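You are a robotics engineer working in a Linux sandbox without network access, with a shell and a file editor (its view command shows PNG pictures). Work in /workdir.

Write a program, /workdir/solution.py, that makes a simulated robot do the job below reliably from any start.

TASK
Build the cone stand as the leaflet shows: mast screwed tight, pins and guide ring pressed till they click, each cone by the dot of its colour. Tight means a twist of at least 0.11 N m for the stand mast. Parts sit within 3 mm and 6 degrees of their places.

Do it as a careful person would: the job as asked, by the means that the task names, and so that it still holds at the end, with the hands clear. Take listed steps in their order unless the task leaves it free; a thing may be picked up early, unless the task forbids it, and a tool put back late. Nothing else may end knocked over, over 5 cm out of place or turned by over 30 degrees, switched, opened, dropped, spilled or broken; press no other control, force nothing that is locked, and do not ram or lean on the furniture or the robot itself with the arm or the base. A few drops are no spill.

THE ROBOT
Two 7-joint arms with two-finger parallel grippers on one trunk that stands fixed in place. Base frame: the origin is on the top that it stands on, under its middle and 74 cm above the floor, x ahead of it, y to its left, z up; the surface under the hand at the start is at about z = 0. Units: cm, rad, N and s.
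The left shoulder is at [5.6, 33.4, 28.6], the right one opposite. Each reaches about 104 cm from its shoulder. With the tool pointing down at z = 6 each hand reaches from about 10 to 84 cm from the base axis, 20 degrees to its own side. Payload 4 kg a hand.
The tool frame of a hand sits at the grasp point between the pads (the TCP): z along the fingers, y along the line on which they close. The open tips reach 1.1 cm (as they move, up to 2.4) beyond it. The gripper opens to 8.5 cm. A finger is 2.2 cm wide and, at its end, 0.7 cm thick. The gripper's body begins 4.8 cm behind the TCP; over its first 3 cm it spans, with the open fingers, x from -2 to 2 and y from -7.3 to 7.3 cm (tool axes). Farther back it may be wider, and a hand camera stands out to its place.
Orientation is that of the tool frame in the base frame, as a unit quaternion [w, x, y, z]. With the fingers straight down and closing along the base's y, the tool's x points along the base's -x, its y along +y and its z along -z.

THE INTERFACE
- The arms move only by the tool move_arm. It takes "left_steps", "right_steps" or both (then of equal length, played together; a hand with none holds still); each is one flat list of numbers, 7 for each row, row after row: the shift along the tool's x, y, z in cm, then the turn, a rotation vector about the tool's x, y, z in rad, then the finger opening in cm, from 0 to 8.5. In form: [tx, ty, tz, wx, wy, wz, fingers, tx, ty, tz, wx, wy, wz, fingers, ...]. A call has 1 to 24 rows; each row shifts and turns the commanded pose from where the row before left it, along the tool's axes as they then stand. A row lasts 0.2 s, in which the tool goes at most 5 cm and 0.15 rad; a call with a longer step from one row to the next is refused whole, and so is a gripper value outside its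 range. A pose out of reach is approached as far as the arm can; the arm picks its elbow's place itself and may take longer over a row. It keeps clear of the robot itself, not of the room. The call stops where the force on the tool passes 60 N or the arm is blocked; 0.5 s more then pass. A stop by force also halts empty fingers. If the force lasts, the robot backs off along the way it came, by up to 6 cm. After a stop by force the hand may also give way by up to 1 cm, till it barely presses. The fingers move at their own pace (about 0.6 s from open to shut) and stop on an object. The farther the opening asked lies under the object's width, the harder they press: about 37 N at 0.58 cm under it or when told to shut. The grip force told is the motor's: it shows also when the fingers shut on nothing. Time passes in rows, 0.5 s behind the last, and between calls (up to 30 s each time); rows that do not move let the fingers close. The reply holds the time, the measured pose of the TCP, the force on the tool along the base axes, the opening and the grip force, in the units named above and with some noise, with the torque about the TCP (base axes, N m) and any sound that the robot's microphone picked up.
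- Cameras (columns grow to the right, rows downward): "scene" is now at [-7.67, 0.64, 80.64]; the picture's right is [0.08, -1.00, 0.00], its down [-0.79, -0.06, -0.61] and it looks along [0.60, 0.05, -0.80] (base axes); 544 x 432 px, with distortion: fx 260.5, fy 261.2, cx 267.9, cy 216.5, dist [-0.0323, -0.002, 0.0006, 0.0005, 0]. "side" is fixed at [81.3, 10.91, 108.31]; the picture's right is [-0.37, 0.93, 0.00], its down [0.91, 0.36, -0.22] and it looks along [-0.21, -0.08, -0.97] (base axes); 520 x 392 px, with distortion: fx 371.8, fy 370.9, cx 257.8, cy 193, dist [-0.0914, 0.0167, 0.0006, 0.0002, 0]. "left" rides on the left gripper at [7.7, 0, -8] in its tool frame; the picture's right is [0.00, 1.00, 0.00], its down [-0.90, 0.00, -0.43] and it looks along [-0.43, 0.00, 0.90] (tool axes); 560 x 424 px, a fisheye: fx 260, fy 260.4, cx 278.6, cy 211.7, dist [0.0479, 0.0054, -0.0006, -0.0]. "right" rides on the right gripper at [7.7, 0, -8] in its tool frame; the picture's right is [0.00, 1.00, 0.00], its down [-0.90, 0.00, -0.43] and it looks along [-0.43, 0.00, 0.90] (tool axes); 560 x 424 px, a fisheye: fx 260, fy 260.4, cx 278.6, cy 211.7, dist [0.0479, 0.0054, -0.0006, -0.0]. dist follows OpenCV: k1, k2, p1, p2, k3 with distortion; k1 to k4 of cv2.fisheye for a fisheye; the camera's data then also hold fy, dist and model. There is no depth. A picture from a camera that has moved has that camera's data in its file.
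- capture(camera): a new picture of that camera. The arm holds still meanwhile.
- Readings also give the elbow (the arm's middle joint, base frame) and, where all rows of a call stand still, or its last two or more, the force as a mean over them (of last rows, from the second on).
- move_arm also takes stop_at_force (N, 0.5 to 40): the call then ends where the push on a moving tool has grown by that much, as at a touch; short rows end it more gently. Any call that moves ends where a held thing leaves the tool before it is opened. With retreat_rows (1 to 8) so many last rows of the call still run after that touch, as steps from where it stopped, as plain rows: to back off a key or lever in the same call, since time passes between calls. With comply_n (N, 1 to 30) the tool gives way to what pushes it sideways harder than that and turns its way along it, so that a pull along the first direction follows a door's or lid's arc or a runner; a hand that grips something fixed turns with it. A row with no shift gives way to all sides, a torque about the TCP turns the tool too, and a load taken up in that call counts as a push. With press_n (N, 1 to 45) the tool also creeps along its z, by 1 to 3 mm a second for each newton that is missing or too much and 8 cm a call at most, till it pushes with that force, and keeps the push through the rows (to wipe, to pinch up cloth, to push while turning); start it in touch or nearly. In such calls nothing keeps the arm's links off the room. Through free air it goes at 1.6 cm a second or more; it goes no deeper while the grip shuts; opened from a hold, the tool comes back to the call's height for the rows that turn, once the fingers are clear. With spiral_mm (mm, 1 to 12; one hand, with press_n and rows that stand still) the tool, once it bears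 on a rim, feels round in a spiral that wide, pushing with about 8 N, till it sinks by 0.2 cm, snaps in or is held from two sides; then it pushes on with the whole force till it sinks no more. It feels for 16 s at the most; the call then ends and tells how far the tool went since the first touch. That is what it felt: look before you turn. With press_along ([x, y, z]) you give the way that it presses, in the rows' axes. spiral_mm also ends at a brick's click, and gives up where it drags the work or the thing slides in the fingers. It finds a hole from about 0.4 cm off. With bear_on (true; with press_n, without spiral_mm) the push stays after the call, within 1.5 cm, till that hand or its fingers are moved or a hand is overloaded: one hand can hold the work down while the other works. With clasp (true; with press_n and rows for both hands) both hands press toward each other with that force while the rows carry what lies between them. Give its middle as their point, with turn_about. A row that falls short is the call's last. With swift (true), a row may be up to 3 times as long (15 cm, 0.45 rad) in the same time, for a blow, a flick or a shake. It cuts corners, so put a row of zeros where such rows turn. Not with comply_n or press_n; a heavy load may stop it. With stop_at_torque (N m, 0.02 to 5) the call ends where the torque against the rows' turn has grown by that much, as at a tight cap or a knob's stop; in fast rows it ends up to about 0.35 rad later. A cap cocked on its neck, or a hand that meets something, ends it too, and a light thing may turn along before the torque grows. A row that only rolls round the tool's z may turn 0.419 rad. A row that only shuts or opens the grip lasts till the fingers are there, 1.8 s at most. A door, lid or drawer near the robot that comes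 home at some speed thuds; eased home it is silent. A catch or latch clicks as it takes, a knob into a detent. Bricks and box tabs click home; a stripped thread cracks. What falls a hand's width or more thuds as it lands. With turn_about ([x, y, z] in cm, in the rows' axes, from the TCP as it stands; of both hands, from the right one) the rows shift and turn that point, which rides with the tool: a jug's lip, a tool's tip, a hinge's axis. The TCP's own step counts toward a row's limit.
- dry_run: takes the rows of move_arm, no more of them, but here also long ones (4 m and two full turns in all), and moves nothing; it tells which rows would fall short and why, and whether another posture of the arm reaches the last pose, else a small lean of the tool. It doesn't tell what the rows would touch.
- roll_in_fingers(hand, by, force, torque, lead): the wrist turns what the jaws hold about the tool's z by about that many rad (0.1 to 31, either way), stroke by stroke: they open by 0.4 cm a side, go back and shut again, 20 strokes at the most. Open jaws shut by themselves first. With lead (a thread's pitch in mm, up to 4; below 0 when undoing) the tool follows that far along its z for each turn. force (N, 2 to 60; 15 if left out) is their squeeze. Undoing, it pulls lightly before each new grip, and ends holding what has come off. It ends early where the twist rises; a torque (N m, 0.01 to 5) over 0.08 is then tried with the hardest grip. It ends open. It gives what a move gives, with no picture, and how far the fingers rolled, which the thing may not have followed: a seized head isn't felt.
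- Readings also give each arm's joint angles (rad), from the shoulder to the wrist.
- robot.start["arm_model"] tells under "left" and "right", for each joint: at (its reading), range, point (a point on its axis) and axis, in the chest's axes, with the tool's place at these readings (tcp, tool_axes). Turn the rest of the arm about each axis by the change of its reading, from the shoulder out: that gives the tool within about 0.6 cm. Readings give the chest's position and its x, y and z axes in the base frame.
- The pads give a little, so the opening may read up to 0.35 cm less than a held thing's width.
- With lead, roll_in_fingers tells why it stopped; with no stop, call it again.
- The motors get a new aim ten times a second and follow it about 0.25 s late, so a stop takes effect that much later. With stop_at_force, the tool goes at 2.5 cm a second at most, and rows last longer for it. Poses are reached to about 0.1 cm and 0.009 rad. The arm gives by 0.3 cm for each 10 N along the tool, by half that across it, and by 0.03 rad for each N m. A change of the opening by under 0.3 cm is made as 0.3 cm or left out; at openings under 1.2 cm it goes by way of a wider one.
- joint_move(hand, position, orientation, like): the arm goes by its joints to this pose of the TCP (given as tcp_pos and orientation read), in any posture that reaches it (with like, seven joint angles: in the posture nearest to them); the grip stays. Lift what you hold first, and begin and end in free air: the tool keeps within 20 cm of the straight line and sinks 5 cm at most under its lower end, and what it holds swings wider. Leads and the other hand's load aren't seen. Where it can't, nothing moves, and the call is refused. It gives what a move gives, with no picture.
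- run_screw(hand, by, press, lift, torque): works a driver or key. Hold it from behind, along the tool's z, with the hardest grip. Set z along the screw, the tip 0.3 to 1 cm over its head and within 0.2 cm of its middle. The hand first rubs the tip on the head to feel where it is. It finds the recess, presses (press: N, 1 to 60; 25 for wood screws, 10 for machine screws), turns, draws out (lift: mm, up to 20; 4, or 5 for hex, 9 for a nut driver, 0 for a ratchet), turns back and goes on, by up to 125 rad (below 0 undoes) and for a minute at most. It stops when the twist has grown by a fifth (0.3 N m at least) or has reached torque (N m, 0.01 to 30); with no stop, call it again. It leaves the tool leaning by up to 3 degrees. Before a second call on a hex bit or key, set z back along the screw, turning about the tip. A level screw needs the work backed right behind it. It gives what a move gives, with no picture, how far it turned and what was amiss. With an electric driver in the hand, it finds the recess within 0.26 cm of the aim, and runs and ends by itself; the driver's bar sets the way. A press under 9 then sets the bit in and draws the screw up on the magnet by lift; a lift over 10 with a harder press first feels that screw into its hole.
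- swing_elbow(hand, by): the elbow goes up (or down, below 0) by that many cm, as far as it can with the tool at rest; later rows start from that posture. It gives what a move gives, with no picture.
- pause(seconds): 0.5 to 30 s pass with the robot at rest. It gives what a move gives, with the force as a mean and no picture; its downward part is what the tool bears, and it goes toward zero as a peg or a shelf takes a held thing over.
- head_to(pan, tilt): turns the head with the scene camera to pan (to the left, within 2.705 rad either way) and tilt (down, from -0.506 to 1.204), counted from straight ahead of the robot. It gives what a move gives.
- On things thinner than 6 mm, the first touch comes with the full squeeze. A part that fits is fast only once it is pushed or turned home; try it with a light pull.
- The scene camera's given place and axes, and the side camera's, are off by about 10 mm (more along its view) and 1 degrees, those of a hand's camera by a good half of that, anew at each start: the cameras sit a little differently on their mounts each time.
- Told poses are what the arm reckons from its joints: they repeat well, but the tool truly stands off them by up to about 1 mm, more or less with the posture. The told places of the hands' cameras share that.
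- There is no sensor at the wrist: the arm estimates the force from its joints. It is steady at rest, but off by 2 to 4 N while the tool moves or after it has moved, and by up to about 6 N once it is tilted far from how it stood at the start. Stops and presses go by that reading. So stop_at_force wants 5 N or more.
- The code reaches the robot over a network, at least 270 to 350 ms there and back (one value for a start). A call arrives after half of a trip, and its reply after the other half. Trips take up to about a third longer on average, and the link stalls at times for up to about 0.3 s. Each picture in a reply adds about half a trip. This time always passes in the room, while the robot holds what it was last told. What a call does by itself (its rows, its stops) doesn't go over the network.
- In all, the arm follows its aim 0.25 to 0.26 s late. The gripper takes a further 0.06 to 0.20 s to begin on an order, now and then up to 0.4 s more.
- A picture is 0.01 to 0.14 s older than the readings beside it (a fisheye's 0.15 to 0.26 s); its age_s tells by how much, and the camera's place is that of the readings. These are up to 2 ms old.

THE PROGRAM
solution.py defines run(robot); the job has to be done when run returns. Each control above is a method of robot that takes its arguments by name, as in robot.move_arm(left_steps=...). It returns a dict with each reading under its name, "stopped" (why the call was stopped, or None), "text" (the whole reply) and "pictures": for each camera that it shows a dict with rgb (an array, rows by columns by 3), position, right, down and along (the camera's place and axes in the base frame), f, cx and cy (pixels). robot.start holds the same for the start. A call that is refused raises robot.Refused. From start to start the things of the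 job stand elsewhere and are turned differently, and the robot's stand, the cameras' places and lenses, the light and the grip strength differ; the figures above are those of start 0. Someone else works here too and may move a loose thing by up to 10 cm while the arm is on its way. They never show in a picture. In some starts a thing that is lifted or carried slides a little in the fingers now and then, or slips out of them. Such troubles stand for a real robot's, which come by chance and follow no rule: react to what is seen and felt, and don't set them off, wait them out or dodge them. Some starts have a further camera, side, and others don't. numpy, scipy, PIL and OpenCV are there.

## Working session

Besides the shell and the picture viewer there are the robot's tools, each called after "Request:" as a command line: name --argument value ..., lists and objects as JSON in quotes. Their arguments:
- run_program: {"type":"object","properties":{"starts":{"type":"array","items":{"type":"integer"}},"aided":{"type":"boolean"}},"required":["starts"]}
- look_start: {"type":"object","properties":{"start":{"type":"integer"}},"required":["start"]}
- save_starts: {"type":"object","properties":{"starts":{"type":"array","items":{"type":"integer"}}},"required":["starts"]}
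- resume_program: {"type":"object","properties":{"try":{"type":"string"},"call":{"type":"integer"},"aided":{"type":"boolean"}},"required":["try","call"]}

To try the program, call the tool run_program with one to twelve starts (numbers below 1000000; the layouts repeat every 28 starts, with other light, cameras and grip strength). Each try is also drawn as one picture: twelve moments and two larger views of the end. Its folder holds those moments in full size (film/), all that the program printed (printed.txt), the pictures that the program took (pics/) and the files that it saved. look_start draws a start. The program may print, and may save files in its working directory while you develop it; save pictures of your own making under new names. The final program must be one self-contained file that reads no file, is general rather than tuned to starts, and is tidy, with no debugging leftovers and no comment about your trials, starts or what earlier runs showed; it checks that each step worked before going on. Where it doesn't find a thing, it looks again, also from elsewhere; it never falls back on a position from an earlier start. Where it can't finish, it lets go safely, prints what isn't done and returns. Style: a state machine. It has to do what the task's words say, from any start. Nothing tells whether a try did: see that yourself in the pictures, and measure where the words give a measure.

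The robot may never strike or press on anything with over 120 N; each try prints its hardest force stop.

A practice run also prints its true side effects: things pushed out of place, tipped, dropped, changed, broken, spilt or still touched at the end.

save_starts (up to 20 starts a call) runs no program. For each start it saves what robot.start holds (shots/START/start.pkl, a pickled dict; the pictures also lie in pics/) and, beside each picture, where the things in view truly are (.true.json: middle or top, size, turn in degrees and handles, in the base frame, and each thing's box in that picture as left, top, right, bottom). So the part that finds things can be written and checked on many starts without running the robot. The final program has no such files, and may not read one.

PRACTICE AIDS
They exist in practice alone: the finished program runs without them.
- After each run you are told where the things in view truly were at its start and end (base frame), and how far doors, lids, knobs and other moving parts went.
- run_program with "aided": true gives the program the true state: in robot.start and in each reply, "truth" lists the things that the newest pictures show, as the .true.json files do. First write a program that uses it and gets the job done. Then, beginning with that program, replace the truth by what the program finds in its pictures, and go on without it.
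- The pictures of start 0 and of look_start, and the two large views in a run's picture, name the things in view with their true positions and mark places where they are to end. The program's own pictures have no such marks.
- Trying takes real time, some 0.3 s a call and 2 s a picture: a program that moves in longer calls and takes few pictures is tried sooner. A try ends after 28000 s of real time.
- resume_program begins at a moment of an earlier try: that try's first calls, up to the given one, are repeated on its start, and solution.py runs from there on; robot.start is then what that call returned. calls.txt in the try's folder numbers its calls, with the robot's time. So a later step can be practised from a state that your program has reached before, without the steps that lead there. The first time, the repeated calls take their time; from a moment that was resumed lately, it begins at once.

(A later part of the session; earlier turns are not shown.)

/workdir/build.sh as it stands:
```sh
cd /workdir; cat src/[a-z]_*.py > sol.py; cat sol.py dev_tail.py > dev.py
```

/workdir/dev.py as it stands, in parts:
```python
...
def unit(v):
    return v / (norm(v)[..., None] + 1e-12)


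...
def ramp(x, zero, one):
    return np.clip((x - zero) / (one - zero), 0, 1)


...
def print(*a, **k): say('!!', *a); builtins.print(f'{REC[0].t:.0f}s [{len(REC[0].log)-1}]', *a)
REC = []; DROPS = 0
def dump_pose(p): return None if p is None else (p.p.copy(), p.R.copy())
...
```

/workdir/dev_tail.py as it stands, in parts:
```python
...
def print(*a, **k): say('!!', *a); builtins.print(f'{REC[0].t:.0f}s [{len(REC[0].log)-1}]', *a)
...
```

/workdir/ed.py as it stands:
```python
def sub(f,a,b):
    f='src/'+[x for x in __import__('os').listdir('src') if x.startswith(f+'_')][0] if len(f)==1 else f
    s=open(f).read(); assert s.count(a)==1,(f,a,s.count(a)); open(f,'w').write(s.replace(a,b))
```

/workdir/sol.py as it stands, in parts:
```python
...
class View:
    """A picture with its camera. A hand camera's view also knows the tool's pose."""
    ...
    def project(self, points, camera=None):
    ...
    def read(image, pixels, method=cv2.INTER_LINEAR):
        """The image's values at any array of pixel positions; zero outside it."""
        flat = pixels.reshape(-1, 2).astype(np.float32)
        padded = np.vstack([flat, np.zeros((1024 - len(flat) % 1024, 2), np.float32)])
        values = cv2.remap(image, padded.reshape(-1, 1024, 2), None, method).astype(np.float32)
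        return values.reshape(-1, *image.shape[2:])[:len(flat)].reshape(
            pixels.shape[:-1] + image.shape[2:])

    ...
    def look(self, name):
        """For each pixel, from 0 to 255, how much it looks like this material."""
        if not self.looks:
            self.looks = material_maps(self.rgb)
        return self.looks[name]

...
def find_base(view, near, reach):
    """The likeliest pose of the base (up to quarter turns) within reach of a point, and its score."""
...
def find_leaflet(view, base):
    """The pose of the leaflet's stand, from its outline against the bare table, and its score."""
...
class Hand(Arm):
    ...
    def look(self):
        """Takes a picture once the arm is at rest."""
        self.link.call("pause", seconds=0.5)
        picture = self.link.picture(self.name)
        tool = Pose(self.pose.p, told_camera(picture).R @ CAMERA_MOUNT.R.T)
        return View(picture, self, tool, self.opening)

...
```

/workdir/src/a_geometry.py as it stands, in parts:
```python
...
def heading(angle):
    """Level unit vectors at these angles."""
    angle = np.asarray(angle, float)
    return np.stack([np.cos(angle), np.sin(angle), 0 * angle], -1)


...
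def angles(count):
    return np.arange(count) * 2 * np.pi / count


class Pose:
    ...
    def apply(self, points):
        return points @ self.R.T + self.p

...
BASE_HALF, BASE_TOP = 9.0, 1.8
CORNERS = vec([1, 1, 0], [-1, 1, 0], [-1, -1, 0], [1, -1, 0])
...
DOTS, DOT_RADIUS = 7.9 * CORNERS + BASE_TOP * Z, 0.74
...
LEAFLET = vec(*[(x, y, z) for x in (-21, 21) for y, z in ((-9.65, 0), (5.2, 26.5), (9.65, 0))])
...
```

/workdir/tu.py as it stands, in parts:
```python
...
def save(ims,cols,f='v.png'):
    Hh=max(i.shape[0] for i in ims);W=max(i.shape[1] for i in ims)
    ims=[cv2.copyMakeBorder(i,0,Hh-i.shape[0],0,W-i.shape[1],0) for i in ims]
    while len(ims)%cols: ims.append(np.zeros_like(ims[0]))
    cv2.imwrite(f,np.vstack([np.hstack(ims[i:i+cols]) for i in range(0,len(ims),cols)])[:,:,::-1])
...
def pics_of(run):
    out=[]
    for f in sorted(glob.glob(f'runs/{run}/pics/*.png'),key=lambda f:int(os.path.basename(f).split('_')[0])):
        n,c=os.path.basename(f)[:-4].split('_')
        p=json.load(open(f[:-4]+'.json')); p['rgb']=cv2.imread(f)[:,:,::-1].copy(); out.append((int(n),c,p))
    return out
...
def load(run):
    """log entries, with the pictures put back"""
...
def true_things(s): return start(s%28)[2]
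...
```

```bash
cd /workdir; export OMP_NUM_THREADS=1 OPENBLAS_NUM_THREADS=1; python - <<'E'
from ed import sub
sub('f','''        costs += 6 * np.maximum(sights @ unit(first.camera.p - aim), 0.3) ** 2 + 4 * ramp(sights[:, 2], 0.45, 0.75)
        costs += 0.5 * self.random.random(len(costs))
''','''        costs += 6 * np.maximum(sights @ unit(first.camera.p - aim), 0.3) ** 2
        costs += 4 * ramp(abs(sights[:, 2] - 0.42), 0.08, 0.3) + 0.5 * self.random.random(len(costs))
''')
sub('f','for lean in (0.6, 0.9, 1.15)','for lean in (0.6, 0.85, 1.05)')
sub('f','''view of a point, flat and as nearly across''','''slanting view of a point, as nearly across''')
E
sh build.sh; sed 's/DROPS = 0/DROPS = 3/' dev.py > solution.py; timeout 550 python mock.py 0 3 8 10 15 17 20 23 2>&1 | tr '\n' ' ' | sed 's/ *across//g; s/ \([0-9]* 14 cpu\)/\n\1/g' | cut -c1-260
```

```text
slow 4.9 right None [[36.59, -11.66, 18.97, -0.09, -0.59, 5.5], [36.59, -11.66, 18.97, -0.09, -0.59, 5.5]] [2.9 2.9] [0.43 0.43]
0 14 cpu 29 t 729 calls 275 maL90:0.3 piL0:2.1 piL0:2.7 piL0:1.7 piL0:1.3 hoL21:2.8 hoR0:1.0 hoR7:1.4 hoR0:1.5 yeL36:3.8 reR7:1.1 grL0:0.9 blR0:0.6 guL7:0.6 (67, 70) (97, 65) (98, 66) (98, 66) (63, 62)
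3 14 cpu 21 t 679 calls 265 maL90:0.3 piR29:4.3 piL0:2.5 piL0:1.9 piL0:2.0 hoR0:0.8 hoR0:2.3 hoR0:1.0 hoR0:1.0 blR0:0.8 reL29:2.7 grR0:0.6 yeR0:0.5 guR7:0.9 (67, 71) (66, 62) (72, 61) (78, 59) (98, 66)
8 14 cpu 21 t 679 calls 261 maL90:0.6 piL0:2.0 piL7:2.8 piL14:3.6 piL21:3.5 hoR0:0.7 hoL0:0.8 hoL0:1.0 hoL21:2.4 grR0:0.5 blL0:0.7 yeL21:2.2 reL0:0.5 guL0:0.1 (65, 67) (83, 65) (79, 66) (70, 70) (51, 66)
10 14 cpu 18 t 684 calls 266 maL90:0.3 piL0:1.7 piL0:1.7 piL0:2.1 piL0:1.3 hoR0:1.9 hoR0:0.6 hoR0:0.7 hoR7:1.5 grL0:0.7 yeR0:0.5 blR0:0.5 reR0:0.6 guL0:0.0 (66, 70) (97, 64) (74, 65) (99, 66) (74, 51)
15 14 cpu 25 t 663 calls 263 maL90:0.4 piL0:2.7 piL0:1.7 piL0:1.7 piL7:2.1 hoR0:0.6 hoR0:0.6 hoR0:0.6 hoR0:0.5 blR0:0.5 reR0:0.5 grR0:0.5 yeR0:0.5 guL7:0.5 (65, 68) (82, 66) (76, 62) (70, 49) (68, 66)
17 14 cpu 18 t 673 calls 266 maL90:0.4 piL0:1.7 piL0:1.9 piL7:2.9 piL21:3.4 hoR0:0.7 hoL0:0.8 hoL0:0.9 hoL21:2.3 grR0:0.5 yeL7:1.7 blL0:0.6 reL0:0.5 guL0:0.0 (66, 67) (94, 68) (93, 66) (74, 61) (52, 66)
20 14 cpu 18 t 698 calls 271 maL90:0.1 piL0:1.7 piL0:2.4 piL0:2.1 piL0:1.3 hoL21:2.8 hoR0:0.9 hoR0:0.5 hoR0:1.3 yeL36:3.3 reR7:1.4 grR0:0.6 blR0:0.6 guL7:0.5 (68, 70) (98, 65) (76, 66) (98, 66) (75, 62)
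23 14 cpu 16 t 673 calls 267 maR90:0.5 piR0:1.7 piR0:1.7 piR0:1.7 piR0:1.7 hoR0:0.8 hoR0:1.1 hoR0:2.1 hoR29:2.8 yeR14:1.7 reR0:0.6 grR0:0.5 blR0:0.5 guR0:0.1 (75, 64) (86, 65) (76, 65) (57, 66) (63, 66) 
```

```bash
cd /workdir; sh build.sh; sed 's/DROPS = 0/DROPS = 3/' dev.py > solution.py; grep -n "DROPS = " solution.py; python -c "import solution"; ls runs | tail -3; grep -n "0.42" src/f_bench.py
```

```text
2111:REC = []; DROPS = 3
020_start87
020_start92
020_start99
124:        costs += 4 * ramp(abs(sights[:, 2] - 0.42), 0.08, 0.3) + 0.5 * self.random.random(len(costs))
```

Request:
run_program --starts '[105,106,108,109,110,111,112,113]' --aided true

```text
start 105: the program ran to its end; ended at 2371 s after 1435 calls; force stops 0; side effects: none; picture: runs/021_start105/film.png
truly, at the start (base frame, cm): cone stand base middle [52.1, -7.7, 1.7], turned 88.0 degrees; cone holder middle [58.3, -48.3, 2.6], turned 142.0 degrees; red rayon cone middle [47.0, -33.8, 5.5], turned -160.0 degrees; cone holder middle [60.5, -39.5, 2.6], turned 6.0 degrees; yellow rayon cone middle [51.0, -48.5, 5.5], turned 6.0 degrees; cone holder middle [56.9, -32.7, 2.6], turned -125.0 degrees; green rayon cone middle [50.6, -24.9, 5.5], turned 82.0 degrees; cone holder middle [58.5, -22.5, 2.6], turned -173.0 degrees; blue rayon cone middle [52.4, -41.0, 5.5], turned 4.0 degrees; spool pin middle [55.9, 31.9, 5.2], turned 1.0 degrees; spool pin middle [51.7, 31.8, 5.2], turned 1.0 degrees; spool pin middle [47.5, 31.7, 5.2], turned 1.0 degrees; spool pin middle [43.3, 31.6, 5.2], turned 1.0 degrees; stand mast middle [62.1, 20.6, 2.1], turned 1.0 degrees; guide ring middle [51.0, 12.9, 1.8], turned -7.0 degrees; cone stand leaflet middle [21.6, 3.1,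 13.3], turned 82.0 degrees
truly, at the end (base frame, cm): cone stand base middle [52.1, -7.7, 1.7], turned 88.0 degrees; cone holder middle [57.3, -2.9, 4.2], turned 139.0 degrees; red rayon cone middle [56.8, -13.0, 7.4], turned -87.0 degrees; cone holder middle [46.9, -12.5, 4.2], turned -74.0 degrees; yellow rayon cone middle [57.3, -2.8, 7.4], turned 108.0 degrees; cone holder middle [47.3, -2.5, 4.2], turned -56.0 degrees; green rayon cone middle [47.3, -2.6, 7.4], turned -101.0 degrees; cone holder middle [56.8, -12.9, 4.2], turned 128.0 degrees; blue rayon cone middle [47.0, -12.5, 7.4], turned 65.0 degrees; spool pin middle [57.3, -2.9, 5.0], turned -1.0 degrees; spool pin middle [46.9, -12.5, 5.0], turned 14.0 degrees; spool pin middle [56.9, -12.9, 5.0], turned 44.0 degrees; spool pin middle [47.3, -2.5, 5.0], turned 73.0 degrees; stand mast middle [52.1, -7.7, 12.9], turned -21.0 degrees; guide ring middle [52.1, -7.7, 23.6], turned -3.0 degrees; pink daisy t-shirt middle [30.4, -61.3, 3.2], its own corners (two of the hem, then the upper outer ends) [[30.0, -53.4, 0.1], [30.8, -60.6, 0.1], [20.6, -66.2, 0.1], [38.1, -55.8, 0.1]], the middle of its top edge [28.2, -69.7, 0.5], 21% lying open
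478s [215] carry: the pin has left the fingers
573s heard snap in insert
630s heard snap in insert
795s [372] DROP holder at [59.72, -33.52, 12.31]
798s [373] carry: the holder has left the fingers
835s [399] carry: the holder has left the fingers
1163s [589] DROP cone at [45.49, -26.48, 21.78]
1168s heard thud in carry
1168s [590] carry: the blue cone has left the fingers
1303s [674] DROP ring at [51.28, 6.23, 19.36]
1306s heard thud in carry
1306s [675] carry: the guide ring has left the fingers
1437s [745] inspect: the blue cone is not home
1607s [873] choose: no blue cone is found within reach
1755s [985] choose: no blue cone is found within reach
1902s [1097] choose: no blue cone is found within reach
2053s [1209] choose: no blue cone is found within reach
2205s [1321] choose: no blue cone is found within reach
2359s [1433] choose: no blue cone is found within reach
2371s [1435] Not done: blue cone

start 106: the program ran to its end; ended at 1360 s after 722 calls; force stops 0; side effects: none; picture: runs/021_start106/film.png
truly, at the start (base frame, cm): cone stand base middle [55.7, -8.4, 1.7], turned -100.0 degrees; cone holder middle [60.1, -47.3, 2.6], turned -16.0 degrees; red rayon cone middle [52.7, -32.8, 5.5], turned -161.0 degrees; cone holder middle [58.8, -41.1, 2.6], turned -2.0 degrees; yellow rayon cone middle [52.8, -50.3, 5.5], turned 111.0 degrees; cone holder middle [62.5, -34.8, 2.6], turned 74.0 degrees; green rayon cone middle [51.7, -24.5, 5.5], turned -42.0 degrees; cone holder middle [59.3, -25.9, 2.6], turned -2.0 degrees; blue rayon cone middle [44.0, -38.9, 5.5], turned -56.0 degrees; spool pin middle [56.5, 32.5, 5.2], turned 0.0 degrees; spool pin middle [52.3, 32.5, 5.2], turned 0.0 degrees; spool pin middle [48.1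, 32.5, 5.2], turned 0.0 degrees; spool pin middle [43.9, 32.5, 5.2], turned 0.0 degrees; stand mast middle [62.6, 21.1, 2.1], turned -180.0 degrees; guide ring middle [50.0, 17.5, 1.8], turned 0.0 degrees; cone tray middle [53.0, -37.1, 0.5], turned 88.0 degrees
truly, at the end (base frame, cm): cone stand base middle [55.6, -8.4, 1.7], turned -101.0 degrees; cone holder middle [61.4, -4.4, 4.2], turned 18.0 degrees; red rayon cone middle [51.7, -2.7, 7.4], turned 9.0 degrees; cone holder middle [49.8, -12.3, 4.2], turned -65.0 degrees; yellow rayon cone middle [49.8, -12.3, 7.4], turned -50.0 degrees; cone holder middle [51.7, -2.5, 4.2], turned 123.0 degrees; green rayon cone middle [59.6, -14.3, 7.4], turned 37.0 degrees; cone holder middle [59.6, -14.2, 4.2], turned -28.0 degrees; blue rayon cone middle [61.5, -4.4, 7.4], turned 38.0 degrees; spool pin middle [51.6, -2.6, 5.0], turned 172.0 degrees; spool pin middle [61.5, -4.4, 5.0], turned 88.0 degrees; spool pin middle [59.6, -14.2, 5.0], turned 9.0 degrees; spool pin middle [49.8, -12.4, 5.0], turned -98.0 degrees; stand mast middle [55.6, -8.4, 12.9], turned 92.0 degrees; guide ring middle [55.6, -8.4, 23.6], turned -101.0 degrees; pink daisy t-shirt middle [30.4, -61.3, 3.2], its own corners (two of the hem, then the upper outer ends) [[30.0, -53.4, 0.1], [30.8, -60.6, 0.1], [20.6, -66.2, 0.1], [38.1, -55.8, 0.1]], the middle of its top edge [28.2, -69.7, 0.5], 21% lying open
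183s [123] DROP mast at [58.42, 15.37, 12.65]
188s heard thud in hand_over
188s [124] hand_over: the mast has left the fingers
498s [236] DROP pin at [53.29, 13.08, 10.23]
503s [237] carry: the pin has left the fingers
572s heard snap in insert
720s [349] choose: no pin is found within reach
877s [452] DROP holder at [60.3, -31.11, 13.03]
881s [453] carry: the holder has left the fingers
1360s [722] The cone stand is built.

start 108: the program ran to its end; ended at 114 s after 71 calls; force stops 0; side effects: none; picture: runs/021_start108/film.png
truly, at the start (base frame, cm): cone stand base middle [47.5, 13.0, 1.7], turned 90.0 degrees; cone holder middle [62.5, -24.9, 2.6], turned 19.0 degrees; red rayon cone middle [44.5, -10.4, 5.5], turned 42.0 degrees; cone holder middle [59.8, -18.1, 2.6], turned 1.0 degrees; yellow rayon cone middle [53.9, -26.6, 5.5], turned -164.0 degrees; cone holder middle [59.7, -10.5, 2.6], turned 1.0 degrees; green rayon cone middle [52.8, -1.9, 5.5], turned 91.0 degrees; cone holder middle [59.6, -2.9, 2.6], turned 1.0 degrees; blue rayon cone middle [51.2, -19.1, 5.5], turned 130.0 degrees; spool pin middle [55.0, 52.2, 5.2], turned 4.0 degrees; spool pin middle [50.8, 51.9, 5.2], turned 4.0 degrees; spool pin middle [46.6, 51.6, 5.2], turned 4.0 degrees; spool pin middle [42.4, 51.4, 5.2], turned 4.0 degrees; stand mast middle [61.8, 41.3, 2.1], turned -176.0 degrees; guide ring middle [47.8, 36.6, 1.8], turned 174.0 degrees; cone stand leaflet middle [21.6, 1.8, 13.3], turned 75.0 degrees
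truly, at the end (base frame, cm): cone stand base middle [47.5, 13.0, 1.7], turned 90.0 degrees; cone holder middle [62.5, -24.9, 2.6], turned 19.0 degrees; red rayon cone middle [44.5, -10.4, 5.5], turned 42.0 degrees; cone holder middle [59.8, -18.1, 2.6], turned 1.0 degrees; yellow rayon cone middle [53.9, -26.6, 5.5], turned -164.0 degrees; cone holder middle [59.7, -10.5, 2.6], turned 1.0 degrees; green rayon cone middle [52.8, -1.9, 5.5], turned 91.0 degrees; cone holder middle [59.6, -2.9, 2.6], turned 1.0 degrees; blue rayon cone middle [51.2, -19.1, 5.5], turned 130.0 degrees; spool pin middle [55.0, 52.2, 5.2], turned 4.0 degrees; spool pin middle [50.8, 51.9, 5.2], turned 4.0 degrees; spool pin middle [46.6, 51.6, 5.2], turned 4.0 degrees; spool pin middle [42.4, 51.4, 5.2], turned 4.0 degrees; stand mast middle [61.8, 41.3, 2.1], turned -176.0 degrees; guide ring middle [47.8, 36.6, 1.8], turned 174.0 degrees; pink daisy t-shirt middle [30.4, -41.3, 3.2], its own corners (two of the hem, then the upper outer ends) [[30.0, -33.4, 0.1], [30.8, -40.6, 0.1], [20.6, -46.2, 0.1], [38.1, -35.8, 0.1]], the middle of its top edge [28.2, -49.7, 0.5], 21% lying open
34s [15] overlook: the base and the leaflet are not to be seen
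45s [23] overlook: the base and the leaflet are not to be seen
57s [31] overlook: the base and the leaflet are not to be seen
68s [39] overlook: the base and the leaflet are not to be seen
79s [47] overlook: the base and the leaflet are not to be seen
91s [55] overlook: the base and the leaflet are not to be seen
102s [63] overlook: the base and the leaflet are not to be seen
113s [71] overlook: the base and the leaflet are not to be seen
113s [71] Not done: everything

start 109: the program ran to its end; ended at 1219 s after 721 calls; force stops 0; side effects: none; picture: runs/021_start109/film.png
truly, at the start (base frame, cm): cone stand base middle [48.0, 14.2, 1.7], turned 88.0 degrees; cone holder middle [59.2, -25.4, 2.6], turned 3.0 degrees; red rayon cone middle [44.1, -9.6, 5.5], turned 0.0 degrees; cone holder middle [58.8, -17.8, 2.6], turned 3.0 degrees; yellow rayon cone middle [48.8, -26.2, 5.5], turned 3.0 degrees; cone holder middle [60.0, -9.4, 2.6], turned -99.0 degrees; green rayon cone middle [47.5, -2.8, 5.5], turned 3.0 degrees; cone holder middle [58.7, -0.7, 2.6], turned 102.0 degrees; blue rayon cone middle [49.6, -19.3, 5.5], turned -12.0 degrees; spool pin middle [58.1, 52.2, 5.2], turned -2.0 degrees; spool pin middle [53.9, 52.4, 5.2], turned -2.0 degrees; spool pin middle [49.7, 52.6, 5.2], turned -2.0 degrees; spool pin middle [45.5, 52.8, 5.2], turned -2.0 degrees; stand mast middle [63.7, 40.6, 2.1], turned 178.0 degrees; guide ring middle [51.0, 37.5, 1.8], turned -2.0 degrees; stand parts tray middle [54.7, 41.9, 1.0], turned 88.0 degrees
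truly, at the end (base frame, cm): cone stand base middle [47.6, 14.3, 1.7], turned 87.0 degrees; cone holder middle [59.2, -25.4, 2.6], turned 3.0 degrees; red rayon cone middle [44.1, -9.6, 5.5], turned 0.0 degrees; cone holder middle [58.8, -17.8, 2.6], turned 3.0 degrees; yellow rayon cone middle [48.8, -26.2, 5.5], turned 3.0 degrees; cone holder middle [60.0, -9.4, 2.6], turned -99.0 degrees; green rayon cone middle [47.5, -2.8, 5.5], turned 3.0 degrees; cone holder middle [58.7, -0.7, 2.6], turned 102.0 degrees; blue rayon cone middle [49.6, -19.3, 5.5], turned -12.0 degrees; spool pin middle [46.0, 7.6, 2.4], turned 76.0 degrees; spool pin middle [52.3, 9.0, 5.0], turned -127.0 degrees; spool pin middle [52.9, 19.0, 5.0], turned 83.0 degrees; spool pin middle [42.9, 19.5, 5.0], turned 159.0 degrees; stand mast middle [47.6, 14.3, 12.9], turned 3.0 degrees; guide ring middle [50.9, 37.5, 1.8], turned -3.0 degrees; pink daisy t-shirt middle [30.4, -41.3, 3.2], its own corners (two of the hem, then the upper outer ends) [[30.0, -33.4, 0.1], [30.8, -40.6, 0.1], [20.6, -46.2, 0.1], [38.1, -35.8, 0.1]], the middle of its top edge [28.2, -49.7, 0.5], 21% lying open
186s [123] DROP mast at [61.4, 34.41, 10.39]
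190s heard thud in hand_over
190s [124] hand_over: the mast has left the fingers
500s [239] DROP pin at [56.07, 38.38, 9.38]
504s [240] carry: the pin has left the fingers
776s [376] enter: the pin has left the fingers
798s [393] choose: no pin is found within reach
873s [449] choose: no pin is found within reach
939s [503] choose: no pin is found within reach
1007s [557] choose: no pin is found within reach
1076s [611] choose: no pin is found within reach
1144s [665] choose: no pin is found within reach
1213s [719] choose: no pin is found within reach
1219s [721] Not done: pin, holder, holder, holder, holder, green cone, blue cone, red cone, yellow cone, guide ring

start 110: the program ran to its end; ended at 2089 s after 1312 calls; force stops 0; side effects: none; picture: runs/021_start110/film.png
truly, at the start (base frame, cm): cone stand base middle [55.4, 1.6, 1.7], turned -87.0 degrees; cone holder middle [58.2, -38.3, 2.6], turned 68.0 degrees; red rayon cone middle [55.1, -29.5, 5.5], turned -110.0 degrees; cone holder middle [62.4, -30.1, 2.6], turned 173.0 degrees; yellow rayon cone middle [45.5, -39.3, 5.5], turned 68.0 degrees; cone holder middle [60.2, -22.7, 2.6], turned 1.0 degrees; green rayon cone middle [49.5, -15.1, 5.5], turned 1.0 degrees; cone holder middle [56.8, -15.6, 2.6], turned -10.0 degrees; blue rayon cone middle [45.3, -31.7, 5.5], turned -173.0 degrees; spool pin middle [56.5, 42.5, 5.2], turned 0.0 degrees; spool pin middle [52.3, 42.5, 5.2], turned 0.0 degrees; spool pin middle [48.1, 42.5, 5.2], turned 0.0 degrees; spool pin middle [43.9, 42.5, 5.2], turned 0.0 degrees; stand mast middle [62.6, 31.1, 2.1], turned -180.0 degrees; guide ring middle [49.1, 24.2, 1.8], turned -155.0 degrees; cone tray middle [54.3, -26.6, 0.5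], turned 91.0 degrees
truly, at the end (base frame, cm): cone stand base middle [54.9, 1.9, 1.7], turned -87.0 degrees; cone holder middle [49.6, 6.6, 4.2], turned 68.0 degrees; red rayon cone middle [49.5, 6.7, 7.4], turned 90.0 degrees; cone holder middle [50.2, -3.4, 4.2], turned 57.0 degrees; yellow rayon cone middle [50.2, -3.3, 7.4], turned -94.0 degrees; cone holder middle [60.2, -2.8, 4.2], turned -86.0 degrees; green rayon cone middle [60.1, -2.8, 7.4], turned 79.0 degrees; cone holder middle [59.7, 7.3, 4.2], turned 111.0 degrees; blue rayon cone middle [60.0, 7.7, 7.5], turned 161.0 degrees; spool pin middle [59.7, 7.3, 5.0], turned 2.0 degrees; spool pin middle [49.7, 6.6, 5.0], turned -177.0 degrees; spool pin middle [50.2, -3.4, 5.0], turned -66.0 degrees; spool pin middle [60.2, -2.8, 5.0], turned 3.0 degrees; stand mast middle [54.9, 1.9, 12.9], turned -7.0 degrees; guide ring middle [56.6, 9.1, 7.1], turned 85.0 degrees; pink daisy t-shirt middle [30.4, -51.3, 3.2], its own corners (two of the hem, then the upper outer ends) [[30.0, -43.4, 0.1], [30.8, -50.6, 0.1], [20.6, -56.2, 0.1], [38.1, -45.8, 0.1]], the middle of its top edge [28.2, -59.7, 0.5], 21% lying open
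450s [205] DROP pin at [49.43, 39.97, 12.2]
454s [206] carry: the pin has left the fingers
530s heard snap in insert
582s [274] enter: the pin does not go in
604s heard snap in insert
677s heard snap in insert
764s [368] DROP holder at [58.57, -31.74, 16.02]
768s [369] carry: the holder has left the fingers
1226s [613] DROP ring at [54.94, 1.94, 28.8]
1232s [614] carry: the guide ring has left the fingers
1273s [638] choose: no guide ring is found within reach
1412s [750] choose: no guide ring is found within reach
1549s [862] choose: no guide ring is found within reach
1681s [974] choose: no guide ring is found within reach
1817s [1086] choose: no guide ring is found within reach
1950s [1198] choose: no guide ring is found within reach
2082s [1310] choose: no guide ring is found within reach
2089s [1312] Not done: guide ring

start 111: the program ran to its end; ended at 1375 s after 716 calls; force stops 0; side effects: none; picture: runs/021_start111/film.png
truly, at the start (base frame, cm): cone stand base middle [48.8, -8.0, 1.7], turned 90.0 degrees; cone holder middle [59.0, -48.6, 2.6], turned 2.0 degrees; red rayon cone middle [48.4, -34.8, 5.5], turned 84.0 degrees; cone holder middle [56.6, -41.6, 2.6], turned 31.0 degrees; yellow rayon cone middle [51.0, -50.7, 5.5], turned 37.0 degrees; cone holder middle [58.5, -33.4, 2.6], turned 2.0 degrees; green rayon cone middle [47.8, -25.8, 5.5], turned 2.0 degrees; cone holder middle [58.3, -25.8, 2.6], turned 2.0 degrees; blue rayon cone middle [45.1, -43.0, 5.5], turned -153.0 degrees; spool pin middle [56.5, 32.5, 5.2], turned 0.0 degrees; spool pin middle [52.3, 32.5, 5.2], turned 0.0 degrees; spool pin middle [48.1, 32.5, 5.2], turned 0.0 degrees; spool pin middle [43.9, 32.5, 5.2], turned 0.0 degrees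; stand mast middle [62.4, 21.1, 2.1], turned 0.0 degrees; guide ring middle [49.2, 13.6, 1.8], turned 104.0 degrees; cone tray middle [52.6, -37.4, 0.5], turned 92.0 degrees
truly, at the end (base frame, cm): cone stand base middle [48.6, -7.7, 1.7], turned 91.0 degrees; cone holder middle [43.6, -2.8, 4.2], turned 96.0 degrees; red rayon cone middle [53.6, -12.8, 7.4], turned -173.0 degrees; cone holder middle [53.6, -12.7, 4.2], turned 110.0 degrees; yellow rayon cone middle [53.6, -2.6, 7.4], turned -157.0 degrees; cone holder middle [43.7, -12.8, 4.2], turned -132.0 degrees; green rayon cone middle [43.7, -2.9, 7.4], turned -177.0 degrees; cone holder middle [53.6, -2.7, 4.2], turned 138.0 degrees; blue rayon cone middle [43.7, -12.8, 7.4], turned 43.0 degrees; spool pin middle [43.7, -12.8, 5.0], turned 1.0 degrees; spool pin middle [53.5, -2.7, 5.0], turned 0.0 degrees; spool pin middle [43.5, -2.8, 5.0], turned -54.0 degrees; spool pin middle [53.7, -12.6, 5.0], turned -29.0 degrees; stand mast middle [48.6, -7.7, 12.9], turned -18.0 degrees; guide ring middle [48.6, -7.7, 23.6], turned 91.0 degrees; pink daisy t-shirt middle [30.4, -61.3, 3.2], its own corners (two of the hem, then the upper outer ends) [[30.0, -53.4, 0.1], [30.8, -60.6, 0.1], [20.6, -66.2, 0.1], [38.1, -55.8, 0.1]], the middle of its top edge [28.2, -69.7, 0.5], 21% lying open
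454s [208] DROP pin at [56.72, 2.02, 23.24]
460s heard thud in carry
460s [209] carry: the pin has left the fingers
910s [449] approach: the holder is not where it was
949s [475] DROP holder at [51.24, -30.61, 17.73]
954s heard thud in carry
954s [476] carry: the holder has left the fingers
1052s [534] DROP cone at [48.48, -34.89, 21.64]
1056s [535] carry: the red cone has left the fingers
1374s [716] The cone stand is built.

start 112: the program ran to its end; ended at 1263 s after 734 calls; force stops 0; side effects: none; picture: runs/021_start112/film.png
truly, at the start (base frame, cm): cone stand base middle [60.1, 3.2, 1.7], turned 160.0 degrees; cone holder middle [60.1, -38.5, 2.6], turned 1.0 degrees; red rayon cone middle [49.3, -23.4, 5.5], turned 1.0 degrees; cone holder middle [63.2, -32.6, 2.6], turned -176.0 degrees; yellow rayon cone middle [49.6, -39.0, 5.5], turned 1.0 degrees; cone holder middle [55.1, -30.0, 2.6], turned 36.0 degrees; green rayon cone middle [49.2, -15.6, 5.5], turned 1.0 degrees; cone holder middle [58.5, -16.9, 2.6], turned 168.0 degrees; blue rayon cone middle [44.8, -30.7, 5.5], turned -144.0 degrees; spool pin middle [56.5, 42.5, 5.2], turned 0.0 degrees; spool pin middle [52.3, 42.5, 5.2], turned 0.0 degrees; spool pin middle [48.1, 42.5, 5.2], turned 0.0 degrees; spool pin middle [43.9, 42.5, 5.2], turned 0.0 degrees; stand mast middle [62.6, 31.1, 2.1], turned -180.0 degrees; guide ring middle [50.0, 27.5, 1.8], turned 0.0 degrees; stand parts tray middle [53.5, 32.0, 1.0], turned 90.0 degrees
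truly, at the end (base frame, cm): cone stand base middle [60.0, 3.2, 1.7], turned 160.0 degrees; cone holder middle [60.1, -38.5, 2.6], turned 1.0 degrees; red rayon cone middle [49.3, -23.4, 5.5], turned 1.0 degrees; cone holder middle [63.2, -32.6, 2.6], turned -176.0 degrees; yellow rayon cone middle [49.6, -39.0, 5.5], turned 1.0 degrees; cone holder middle [55.1, -30.0, 2.6], turned 36.0 degrees; green rayon cone middle [49.2, -15.6, 5.5], turned 1.0 degrees; cone holder middle [58.5, -16.9, 2.6], turned 168.0 degrees; blue rayon cone middle [44.8, -30.7, 5.5], turned -144.0 degrees; spool pin middle [57.0, 9.6, 5.0], turned 130.0 degrees; spool pin middle [63.0, -3.2, 5.0], turned -110.0 degrees; spool pin middle [66.4, 6.2, 5.0], turned 71.0 degrees; spool pin middle [64.3, 14.6, 1.2], turned 104.0 degrees; stand mast middle [60.0, 3.2, 12.9], turned -29.0 degrees; guide ring middle [50.0, 27.5, 1.8], turned 0.0 degrees; pink daisy t-shirt middle [30.4, -51.3, 3.2], its own corners (two of the hem, then the upper outer ends) [[30.0, -43.4, 0.1], [30.8, -50.6, 0.1], [20.6, -56.2, 0.1], [38.1, -45.8, 0.1]], the middle of its top edge [28.2, -59.7, 0.5], 21% lying open
478s [210] DROP pin at [61.98, 13.42, 18.92]
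484s heard thud in carry
484s [211] carry: the pin has left the fingers
713s [323] choose: no pin is found within reach
796s [384] choose: no pin is found within reach
874s [442] choose: no pin is found within reach
951s [500] choose: no pin is found within reach
1028s [558] choose: no pin is found within reach
1102s [616] choose: no pin is found within reach
1180s [674] choose: no pin is found within reach
1257s [732] choose: no pin is found within reach
1263s [734] Not done: pin, holder, holder, holder, holder, yellow cone, green cone, blue cone, red cone, guide ring

start 113: the program ran to its end; ended at 1322 s after 687 calls; force stops 0; side effects: none; picture: runs/021_start113/film.png
truly, at the start (base frame, cm): cone stand base middle [50.5, 2.4, 1.7], turned 84.0 degrees; cone holder middle [61.2, -38.6, 2.6], turned -79.0 degrees; red rayon cone middle [48.9, -21.8, 5.5], turned -1.0 degrees; cone holder middle [59.2, -29.7, 2.6], turned -1.0 degrees; yellow rayon cone middle [48.5, -37.4, 5.5], turned -1.0 degrees; cone holder middle [54.9, -20.7, 2.6], turned -2.0 degrees; green rayon cone middle [50.1, -12.6, 5.5], turned 59.0 degrees; cone holder middle [59.5, -14.5, 2.6], turned -1.0 degrees; blue rayon cone middle [48.7, -29.6, 5.5], turned -1.0 degrees; spool pin middle [56.0, 42.8, 5.2], turned 1.0 degrees; spool pin middle [51.8, 42.7, 5.2], turned 1.0 degrees; spool pin middle [47.6, 42.7, 5.2], turned 1.0 degrees; spool pin middle [43.4, 42.6, 5.2], turned 1.0 degrees; stand mast middle [62.2, 31.4, 2.1], turned -179.0 degrees; guide ring middle [48.8, 28.3, 1.8], turned 178.0 degrees; stand parts tray middle [53.2, 32.2, 1.0], turned 91.0 degrees
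truly, at the end (base frame, cm): cone stand base middle [49.9, 2.1, 1.7], turned 85.0 degrees; cone holder middle [55.3, 6.6, 4.2], turned -28.0 degrees; red rayon cone middle [54.3, -3.3, 7.4], turned -96.0 degrees; cone holder middle [54.4, -3.3, 4.2], turned 17.0 degrees; yellow rayon cone middle [55.4, 6.6, 7.4], turned 56.0 degrees; cone holder middle [44.5, -2.4, 4.2], turned -79.0 degrees; green rayon cone middle [45.3, 7.5, 7.4], turned -141.0 degrees; cone holder middle [45.3, 7.6, 4.2], turned 62.0 degrees; blue rayon cone middle [44.4, -2.4, 7.4], turned 84.0 degrees; spool pin middle [44.5, -2.4, 5.0], turned -80.0 degrees; spool pin middle [45.3, 7.5, 5.0], turned 174.0 degrees; spool pin middle [54.4, -3.3, 5.0], turned -4.0 degrees; spool pin middle [55.3, 6.7, 5.0], turned -4.0 degrees; stand mast middle [49.9, 2.1, 12.9], turned -43.0 degrees; guide ring middle [49.9, 2.1, 23.6], turned -95.0 degrees; pink daisy t-shirt middle [30.4, -51.3, 3.2], its own corners (two of the hem, then the upper outer ends) [[30.0, -43.4, 0.1], [30.8, -50.6, 0.1], [20.6, -56.2, 0.1], [38.1, -45.8, 0.1]], the middle of its top edge [28.2, -59.7, 0.5], 21% lying open
190s [129] DROP mast at [57.1, 18.69, 14.4]
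196s heard thud in hand_over
196s [130] hand_over: the mast has left the fingers
494s [238] DROP pin at [56.04, 6.8, 8.48]
499s [239] carry: the pin has left the fingers
710s [346] enter: the pin does not go in
1002s [504] DROP cone at [54.87, -30.84, 21.05]
1007s heard thud in carry
1007s [505] carry: the yellow cone has left the fingers
1322s [687] The cone stand is built.
```

```bash
cd /workdir; export OMP_NUM_THREADS=1 OPENBLAS_NUM_THREADS=1; python - <<'E'
from tu import *
pics=[p for n,c,p in pics_of('021_start108') if c=='scene' and n>0][:3]; ims=[]
for p in pics:
    v=View(p); b,s=find_base(v,50*X,45); l,m=find_leaflet(v,b); print(b.p,np.degrees(b.yaw),s,l.p,np.degrees(l.yaw),m)
    im=v.rgb.copy()
    for u in v.project(l.apply(LEAFLET)): cv2.circle(im,tuple(u.astype(int)),3,(255,0,0),-1)
    for u in v.project(b.apply(DOTS)): cv2.circle(im,tuple(u.astype(int)),2,(255,0,255),1)
    ims+=[im]
v=View(pics[0]); ims+=[np.dstack([v.look('table')]*3)]
save(ims,2)
E
```

```text
[48.5  13.25  0.  ] 0.0 0.9194663 [28. 17.  0.] 42.0 0.24847458
[48.5 13.   0. ] 0.0 0.9374068 [26.   1.5  0. ] 118.56760551217293 0.27250403
[47.75 13.25  0.  ] 0.0 0.9494717 [21.5  2.5  0. ] 73.43239448782705 0.317505
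```

View /workdir/v.png

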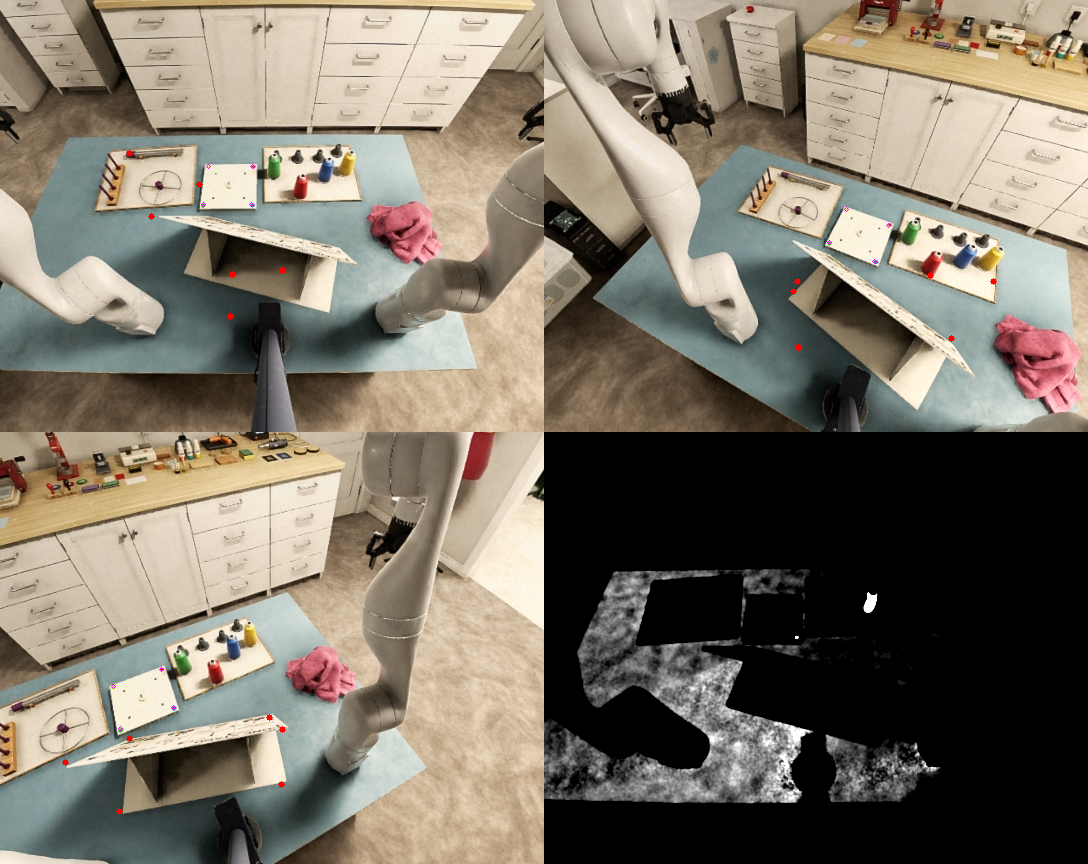

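```bash
cd /workdir; export OMP_NUM_THREADS=1 OPENBLAS_NUM_THREADS=1; cat > t32.py <<'E'
from tu import *
def lg(c): c=np.log(c+8); return np.array([c[...,0]-c[...,1],c[...,2]-c[...,1]]).T
PL=np.vstack([r*heading(angles(4)) for r in (3.5,5.5,7.5)]+[3.0*CORNERS])+BASE_TOP*Z
def white(rgb):
    s=cv2.GaussianBlur(rgb.astype(np.float32),(0,0),1).reshape(-1,3); v=s.max(1); l=lg(s)
    ok=(v>np.percentile(v,70))&(v<250)&(abs(l).max(1)<0.3)
    return np.median(l[ok],0)
seen=set()
for f in sorted(glob.glob('runs/0[12][0-9]_start*/log.pkl'),reverse=True):
    run=f.split('/')[1]; s=int(run.split('start')[1])
    if s in seen or int(run[:3])<14: continue
    seen.add(s); log=pickle.load(open(f,'rb'))
    th=true_things(s); out=[]
    bel=[e[3] for e in log[1:] if e[3]['base'] and e[3]['state']=='survey']
    fs=sorted(glob.glob(f'runs/{run}/pics/*.png'),key=lambda f:int(os.path.basename(f).split('_')[0]))
    for cam in('scene','left','right'):
        cols=[];wh=[]
        for g in [x for x in fs if x.endswith(cam+'.png')][1:1+(1 if cam=='scene' else 4)]:
            p=json.load(open(g[:-4]+'.json')); p['rgb']=cv2.imread(g)[:,:,::-1].copy(); v=View(p)
            b=Pose(*bel[0]['base']) if bel else find_base(v,50*X,45)[0]
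            cols.append(v.read(v.rgb,v.project(b.apply(PL)))); wh.append(white(v.rgb))
        if cols: c=np.median(np.vstack(cols),0); out.append(f'{cam[0]} {c.astype(int).tolist()} {np.round(lg(c),2).tolist()} w{np.round(np.median(wh,0).astype(float),2).tolist()}')
    print(s,*[o.replace(', ',',') for o in out])
E
python t32.py 2>&1 | sed -E 's/(\.[0-9]{2})[0-9]+/\1/g' | cut -c1-170
```

```text
113 s [219,219,211] [0.0,-0.03] w[-0.01,-0.01] l [238,231,218] [0.02,-0.05] w[0.03,-0.06] r [212,206,191] [0.02,-0.07] w[0.02,-0.06]
112 s [255,255,248] [0.0,-0.02] w[-0.01,-0.03] l [247,238,224] [0.02,-0.05] w[0.03,-0.04] r [247,254,247] [-0.02,-0.02] w[-0.04,-0.01]
111 s [231,232,217] [-0.0,-0.05] w[0.0,-0.03] l [226,222,210] [0.01,-0.05] w[0.02,-0.05] r [254,252,233] [0.00,-0.07] w[0.01,-0.06]
110 s [241,241,226] [0.0,-0.05] w[0.01,-0.04] l [236,233,218] [0.00,-0.05] w[0.02,-0.06] r [237,226,212] [0.05,-0.05] w[0.05,-0.05]
109 s [228,226,210] [0.00,-0.07] w[0.02,-0.05] l [255,255,255] [0.0,0.0] w[0.05,-0.07] r [250,245,228] [0.01,-0.07] w[0.03,-0.06]
108 s [247,239,218] [0.02,-0.09] w[0.06,-0.1]
106 s [254,254,236] [0.0,-0.07] w[-0.01,-0.06] l [232,223,205] [0.03,-0.07] w[0.04,-0.08] r [251,250,232] [0.00,-0.07] w[0.02,-0.07]
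105 s [243,248,232] [-0.01,-0.05] w[-0.02,-0.03] l [236,222,204] [0.05,-0.07] w[0.06,-0.08] r [244,241,222] [0.00,-0.07] w[0.02,-0.08]
99 s [254,247,226] [0.02,-0.09] w[0.05,-0.08] l [251,244,225] [0.02,-0.07] w[0.04,-0.08] r [254,253,228] [0.0,-0.10] w[0.03,-0.1]
92 s [199,193,181] [0.02,-0.05] w[0.02,-0.02] l [222,213,191] [0.03,-0.10] w[0.04,-0.1] r [187,181,161] [0.02,-0.10] w[0.04,-0.08]
87 s [222,228,217] [-0.02,-0.05] w[-0.04,-0.01] l [243,247,230] [-0.00,-0.07] w[-0.01,-0.04] r [236,240,228] [-0.01,-0.05] w[-0.02,-0.04]
86 s [238,235,211] [0.00,-0.10] w[0.01,-0.08] l [251,247,229] [0.01,-0.07] w[0.02,-0.07] r [238,229,213] [0.03,-0.07] w[0.04,-0.06]
66 s [254,255,228] [-0.0,-0.10] w[0.04,-0.1] l [243,245,238] [-0.00,-0.02] w[-0.0,-0.05] r [255,255,254] [0.0,-0.0] w[0.0,-0.04]
107 s [250,250,240] [-0.0,-0.03] w[-0.01,-0.02] l [253,247,233] [0.01,-0.05] w[0.03,-0.04] r [245,249,243] [-0.00,-0.01] w[-0.02,-0.0]
104 s [243,243,227] [0.0,-0.07] w[-0.0,-0.05] l [245,241,227] [0.01,-0.05] w[0.01,-0.05] r [255,255,246] [0.0,-0.02] w[0.03,-0.06]
103 s [255,255,255] [0.0,0.0] w[0.01,-0.03] l [254,249,225] [0.01,-0.10] w[0.08,-0.1] r [244,238,222] [0.01,-0.07] w[0.04,-0.07]
102 s [253,255,242] [-0.00,-0.05] w[-0.01,-0.03] l [253,252,238] [0.0,-0.05] w[0.01,-0.05] r [255,255,249] [0.0,-0.01] w[0.02,-0.06]
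100 s [254,233,203] [0.07,-0.12] w[0.09,-0.11] l [245,238,213] [0.02,-0.10] w[0.03,-0.1] r [236,229,208] [0.02,-0.09] w[0.04,-0.09]
70 s [252,255,244] [-0.00,-0.03] w[0.0,-0.03] l [255,255,255] [0.0,0.0] w[-0.01,-0.02] r [254,254,242] [0.0,-0.05] w[0.02,-0.04]
69 s [233,244,241] [-0.03,-0.00] w[-0.03,0.01] l [254,250,236] [0.01,-0.05] w[0.03,-0.05] r [255,255,254] [0.0,-0.0] w[0.03,-0.03]
68 s [233,230,224] [0.00,-0.02] w[0.0,0.01] l [227,231,226] [-0.01,-0.01] w[-0.02,0.01] r [244,237,225] [0.02,-0.05] w[0.02,-0.03]
67 s [235,235,217] [0.0,-0.07] w[0.02,-0.06] l [252,253,239] [-0.00,-0.05] w[0.01,-0.06] r [254,254,248] [0.0,-0.01] w[0.03,-0.07]
65 s [255,255,251] [0.0,-0.00] w[0.04,-0.0] l [244,249,247] [-0.01,-0.00] w[-0.02,0.01] r [245,243,237] [0.00,-0.01] w[0.01,-0.01]
63 s [231,223,206] [0.02,-0.07] w[0.03,-0.04] l [228,230,218] [-0.00,-0.05] w[-0.01,-0.04] r [237,237,224] [0.0,-0.05] w[-0.0,-0.04]
62 s [248,247,238] [0.00,-0.03] w[0.01,0.0] l [247,245,240] [0.00,-0.01] w[0.01,-0.01] r [246,237,224] [0.03,-0.05] w[0.03,-0.03]
60 s [227,224,209] [0.00,-0.05] w[0.01,-0.02] l [249,241,225] [0.02,-0.07] w[0.03,-0.05] r [252,250,236] [0.00,-0.05] w[0.01,-0.03]
45 s [239,245,243] [-0.01,-0.00] w[-0.04,0.04] l [239,234,232] [0.01,-0.00] w[0.02,0.01] r [227,224,215] [0.00,-0.03] w[0.0,-0.01]
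61 s [231,225,209] [0.02,-0.07] w[0.02,-0.03] l [254,252,232] [0.00,-0.07] w[0.05,-0.07] r [247,240,224] [0.02,-0.07] w[0.03,-0.06]
28 s [252,248,230] [0.01,-0.07] w[0.01,-0.06] l [246,243,232] [0.00,-0.05] w[0.01,-0.04] r [252,246,226] [0.02,-0.07] w[0.02,-0.07]
36 s [238,238,222] [-0.0,-0.07] w[-0.01,-0.03] l [248,240,225] [0.02,-0.05] w[0.02,-0.06] r [224,222,206] [0.00,-0.07] w[0.01,-0.05]
31 s [248,241,226] [0.02,-0.05] w[0.02,-0.04] l [234,231,219] [0.00,-0.05] w[0.01,-0.05] r [250,242,224] [0.02,-0.07] w[0.03,-0.07]
30 s [255,255,242] [0.0,-0.05] w[0.05,-0.04] l [239,240,225] [-0.0,-0.05] w[-0.01,-0.05] r [237,243,235] [-0.01,-0.02] w[-0.02,-0.02]
29 s [222,216,206] [0.01,-0.05] w[0.03,-0.02] l [254,250,234] [0.01,-0.05] w[0.03,-0.05] r [245,242,229] [0.00,-0.05] w[0.01,-0.04]
51 s [254,248,235] [0.01,-0.05] w[0.02,-0.04] l [246,242,225] [0.01,-0.07] w[0.02,-0.06] r [233,225,207] [0.02,-0.07] w[0.04,-0.07]
5 s [223,219,199] [0.01,-0.09] w[0.01,-0.08] l [235,235,221] [-0.0,-0.05] w[-0.0,-0.06] r [229,227,209] [0.00,-0.07] w[0.01,-0.07]
49 s [255,255,254] [0.0,-0.0] w[0.01,-0.02] l [218,208,191] [0.05,-0.07] w[0.04,-0.07] r [243,235,218] [0.02,-0.07] w[0.03,-0.05]
46 s [242,239,231] [0.00,-0.02] w[0.0,0.01] l [254,252,243] [0.00,-0.03] w[0.0,-0.02] r [255,253,242] [0.00,-0.03] w[0.03,-0.03]
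44 s [239,230,206] [0.03,-0.10] w[0.05,-0.09] l [255,254,230] [0.0,-0.09] w[0.04,-0.09] r [254,254,252] [0.0,-0.00] w[0.03,-0.1]
40 s [230,226,219] [0.01,-0.02] w[0.02,0.0] l [250,235,219] [0.05,-0.07] w[0.06,-0.04] r [254,252,240] [0.00,-0.05] w[0.05,-0.03]
37 s [255,251,232] [0.01,-0.07] w[0.05,-0.07] l [255,254,246] [0.0,-0.02] w[0.02,-0.08] r [255,254,235] [0.0,-0.07] w[0.04,-0.07]
2 s [254,251,235] [0.00,-0.05] w[0.02,-0.03] l [243,241,227] [0.00,-0.05] w[0.01,-0.05] r [242,232,213] [0.03,-0.07] w[0.04,-0.07]
```

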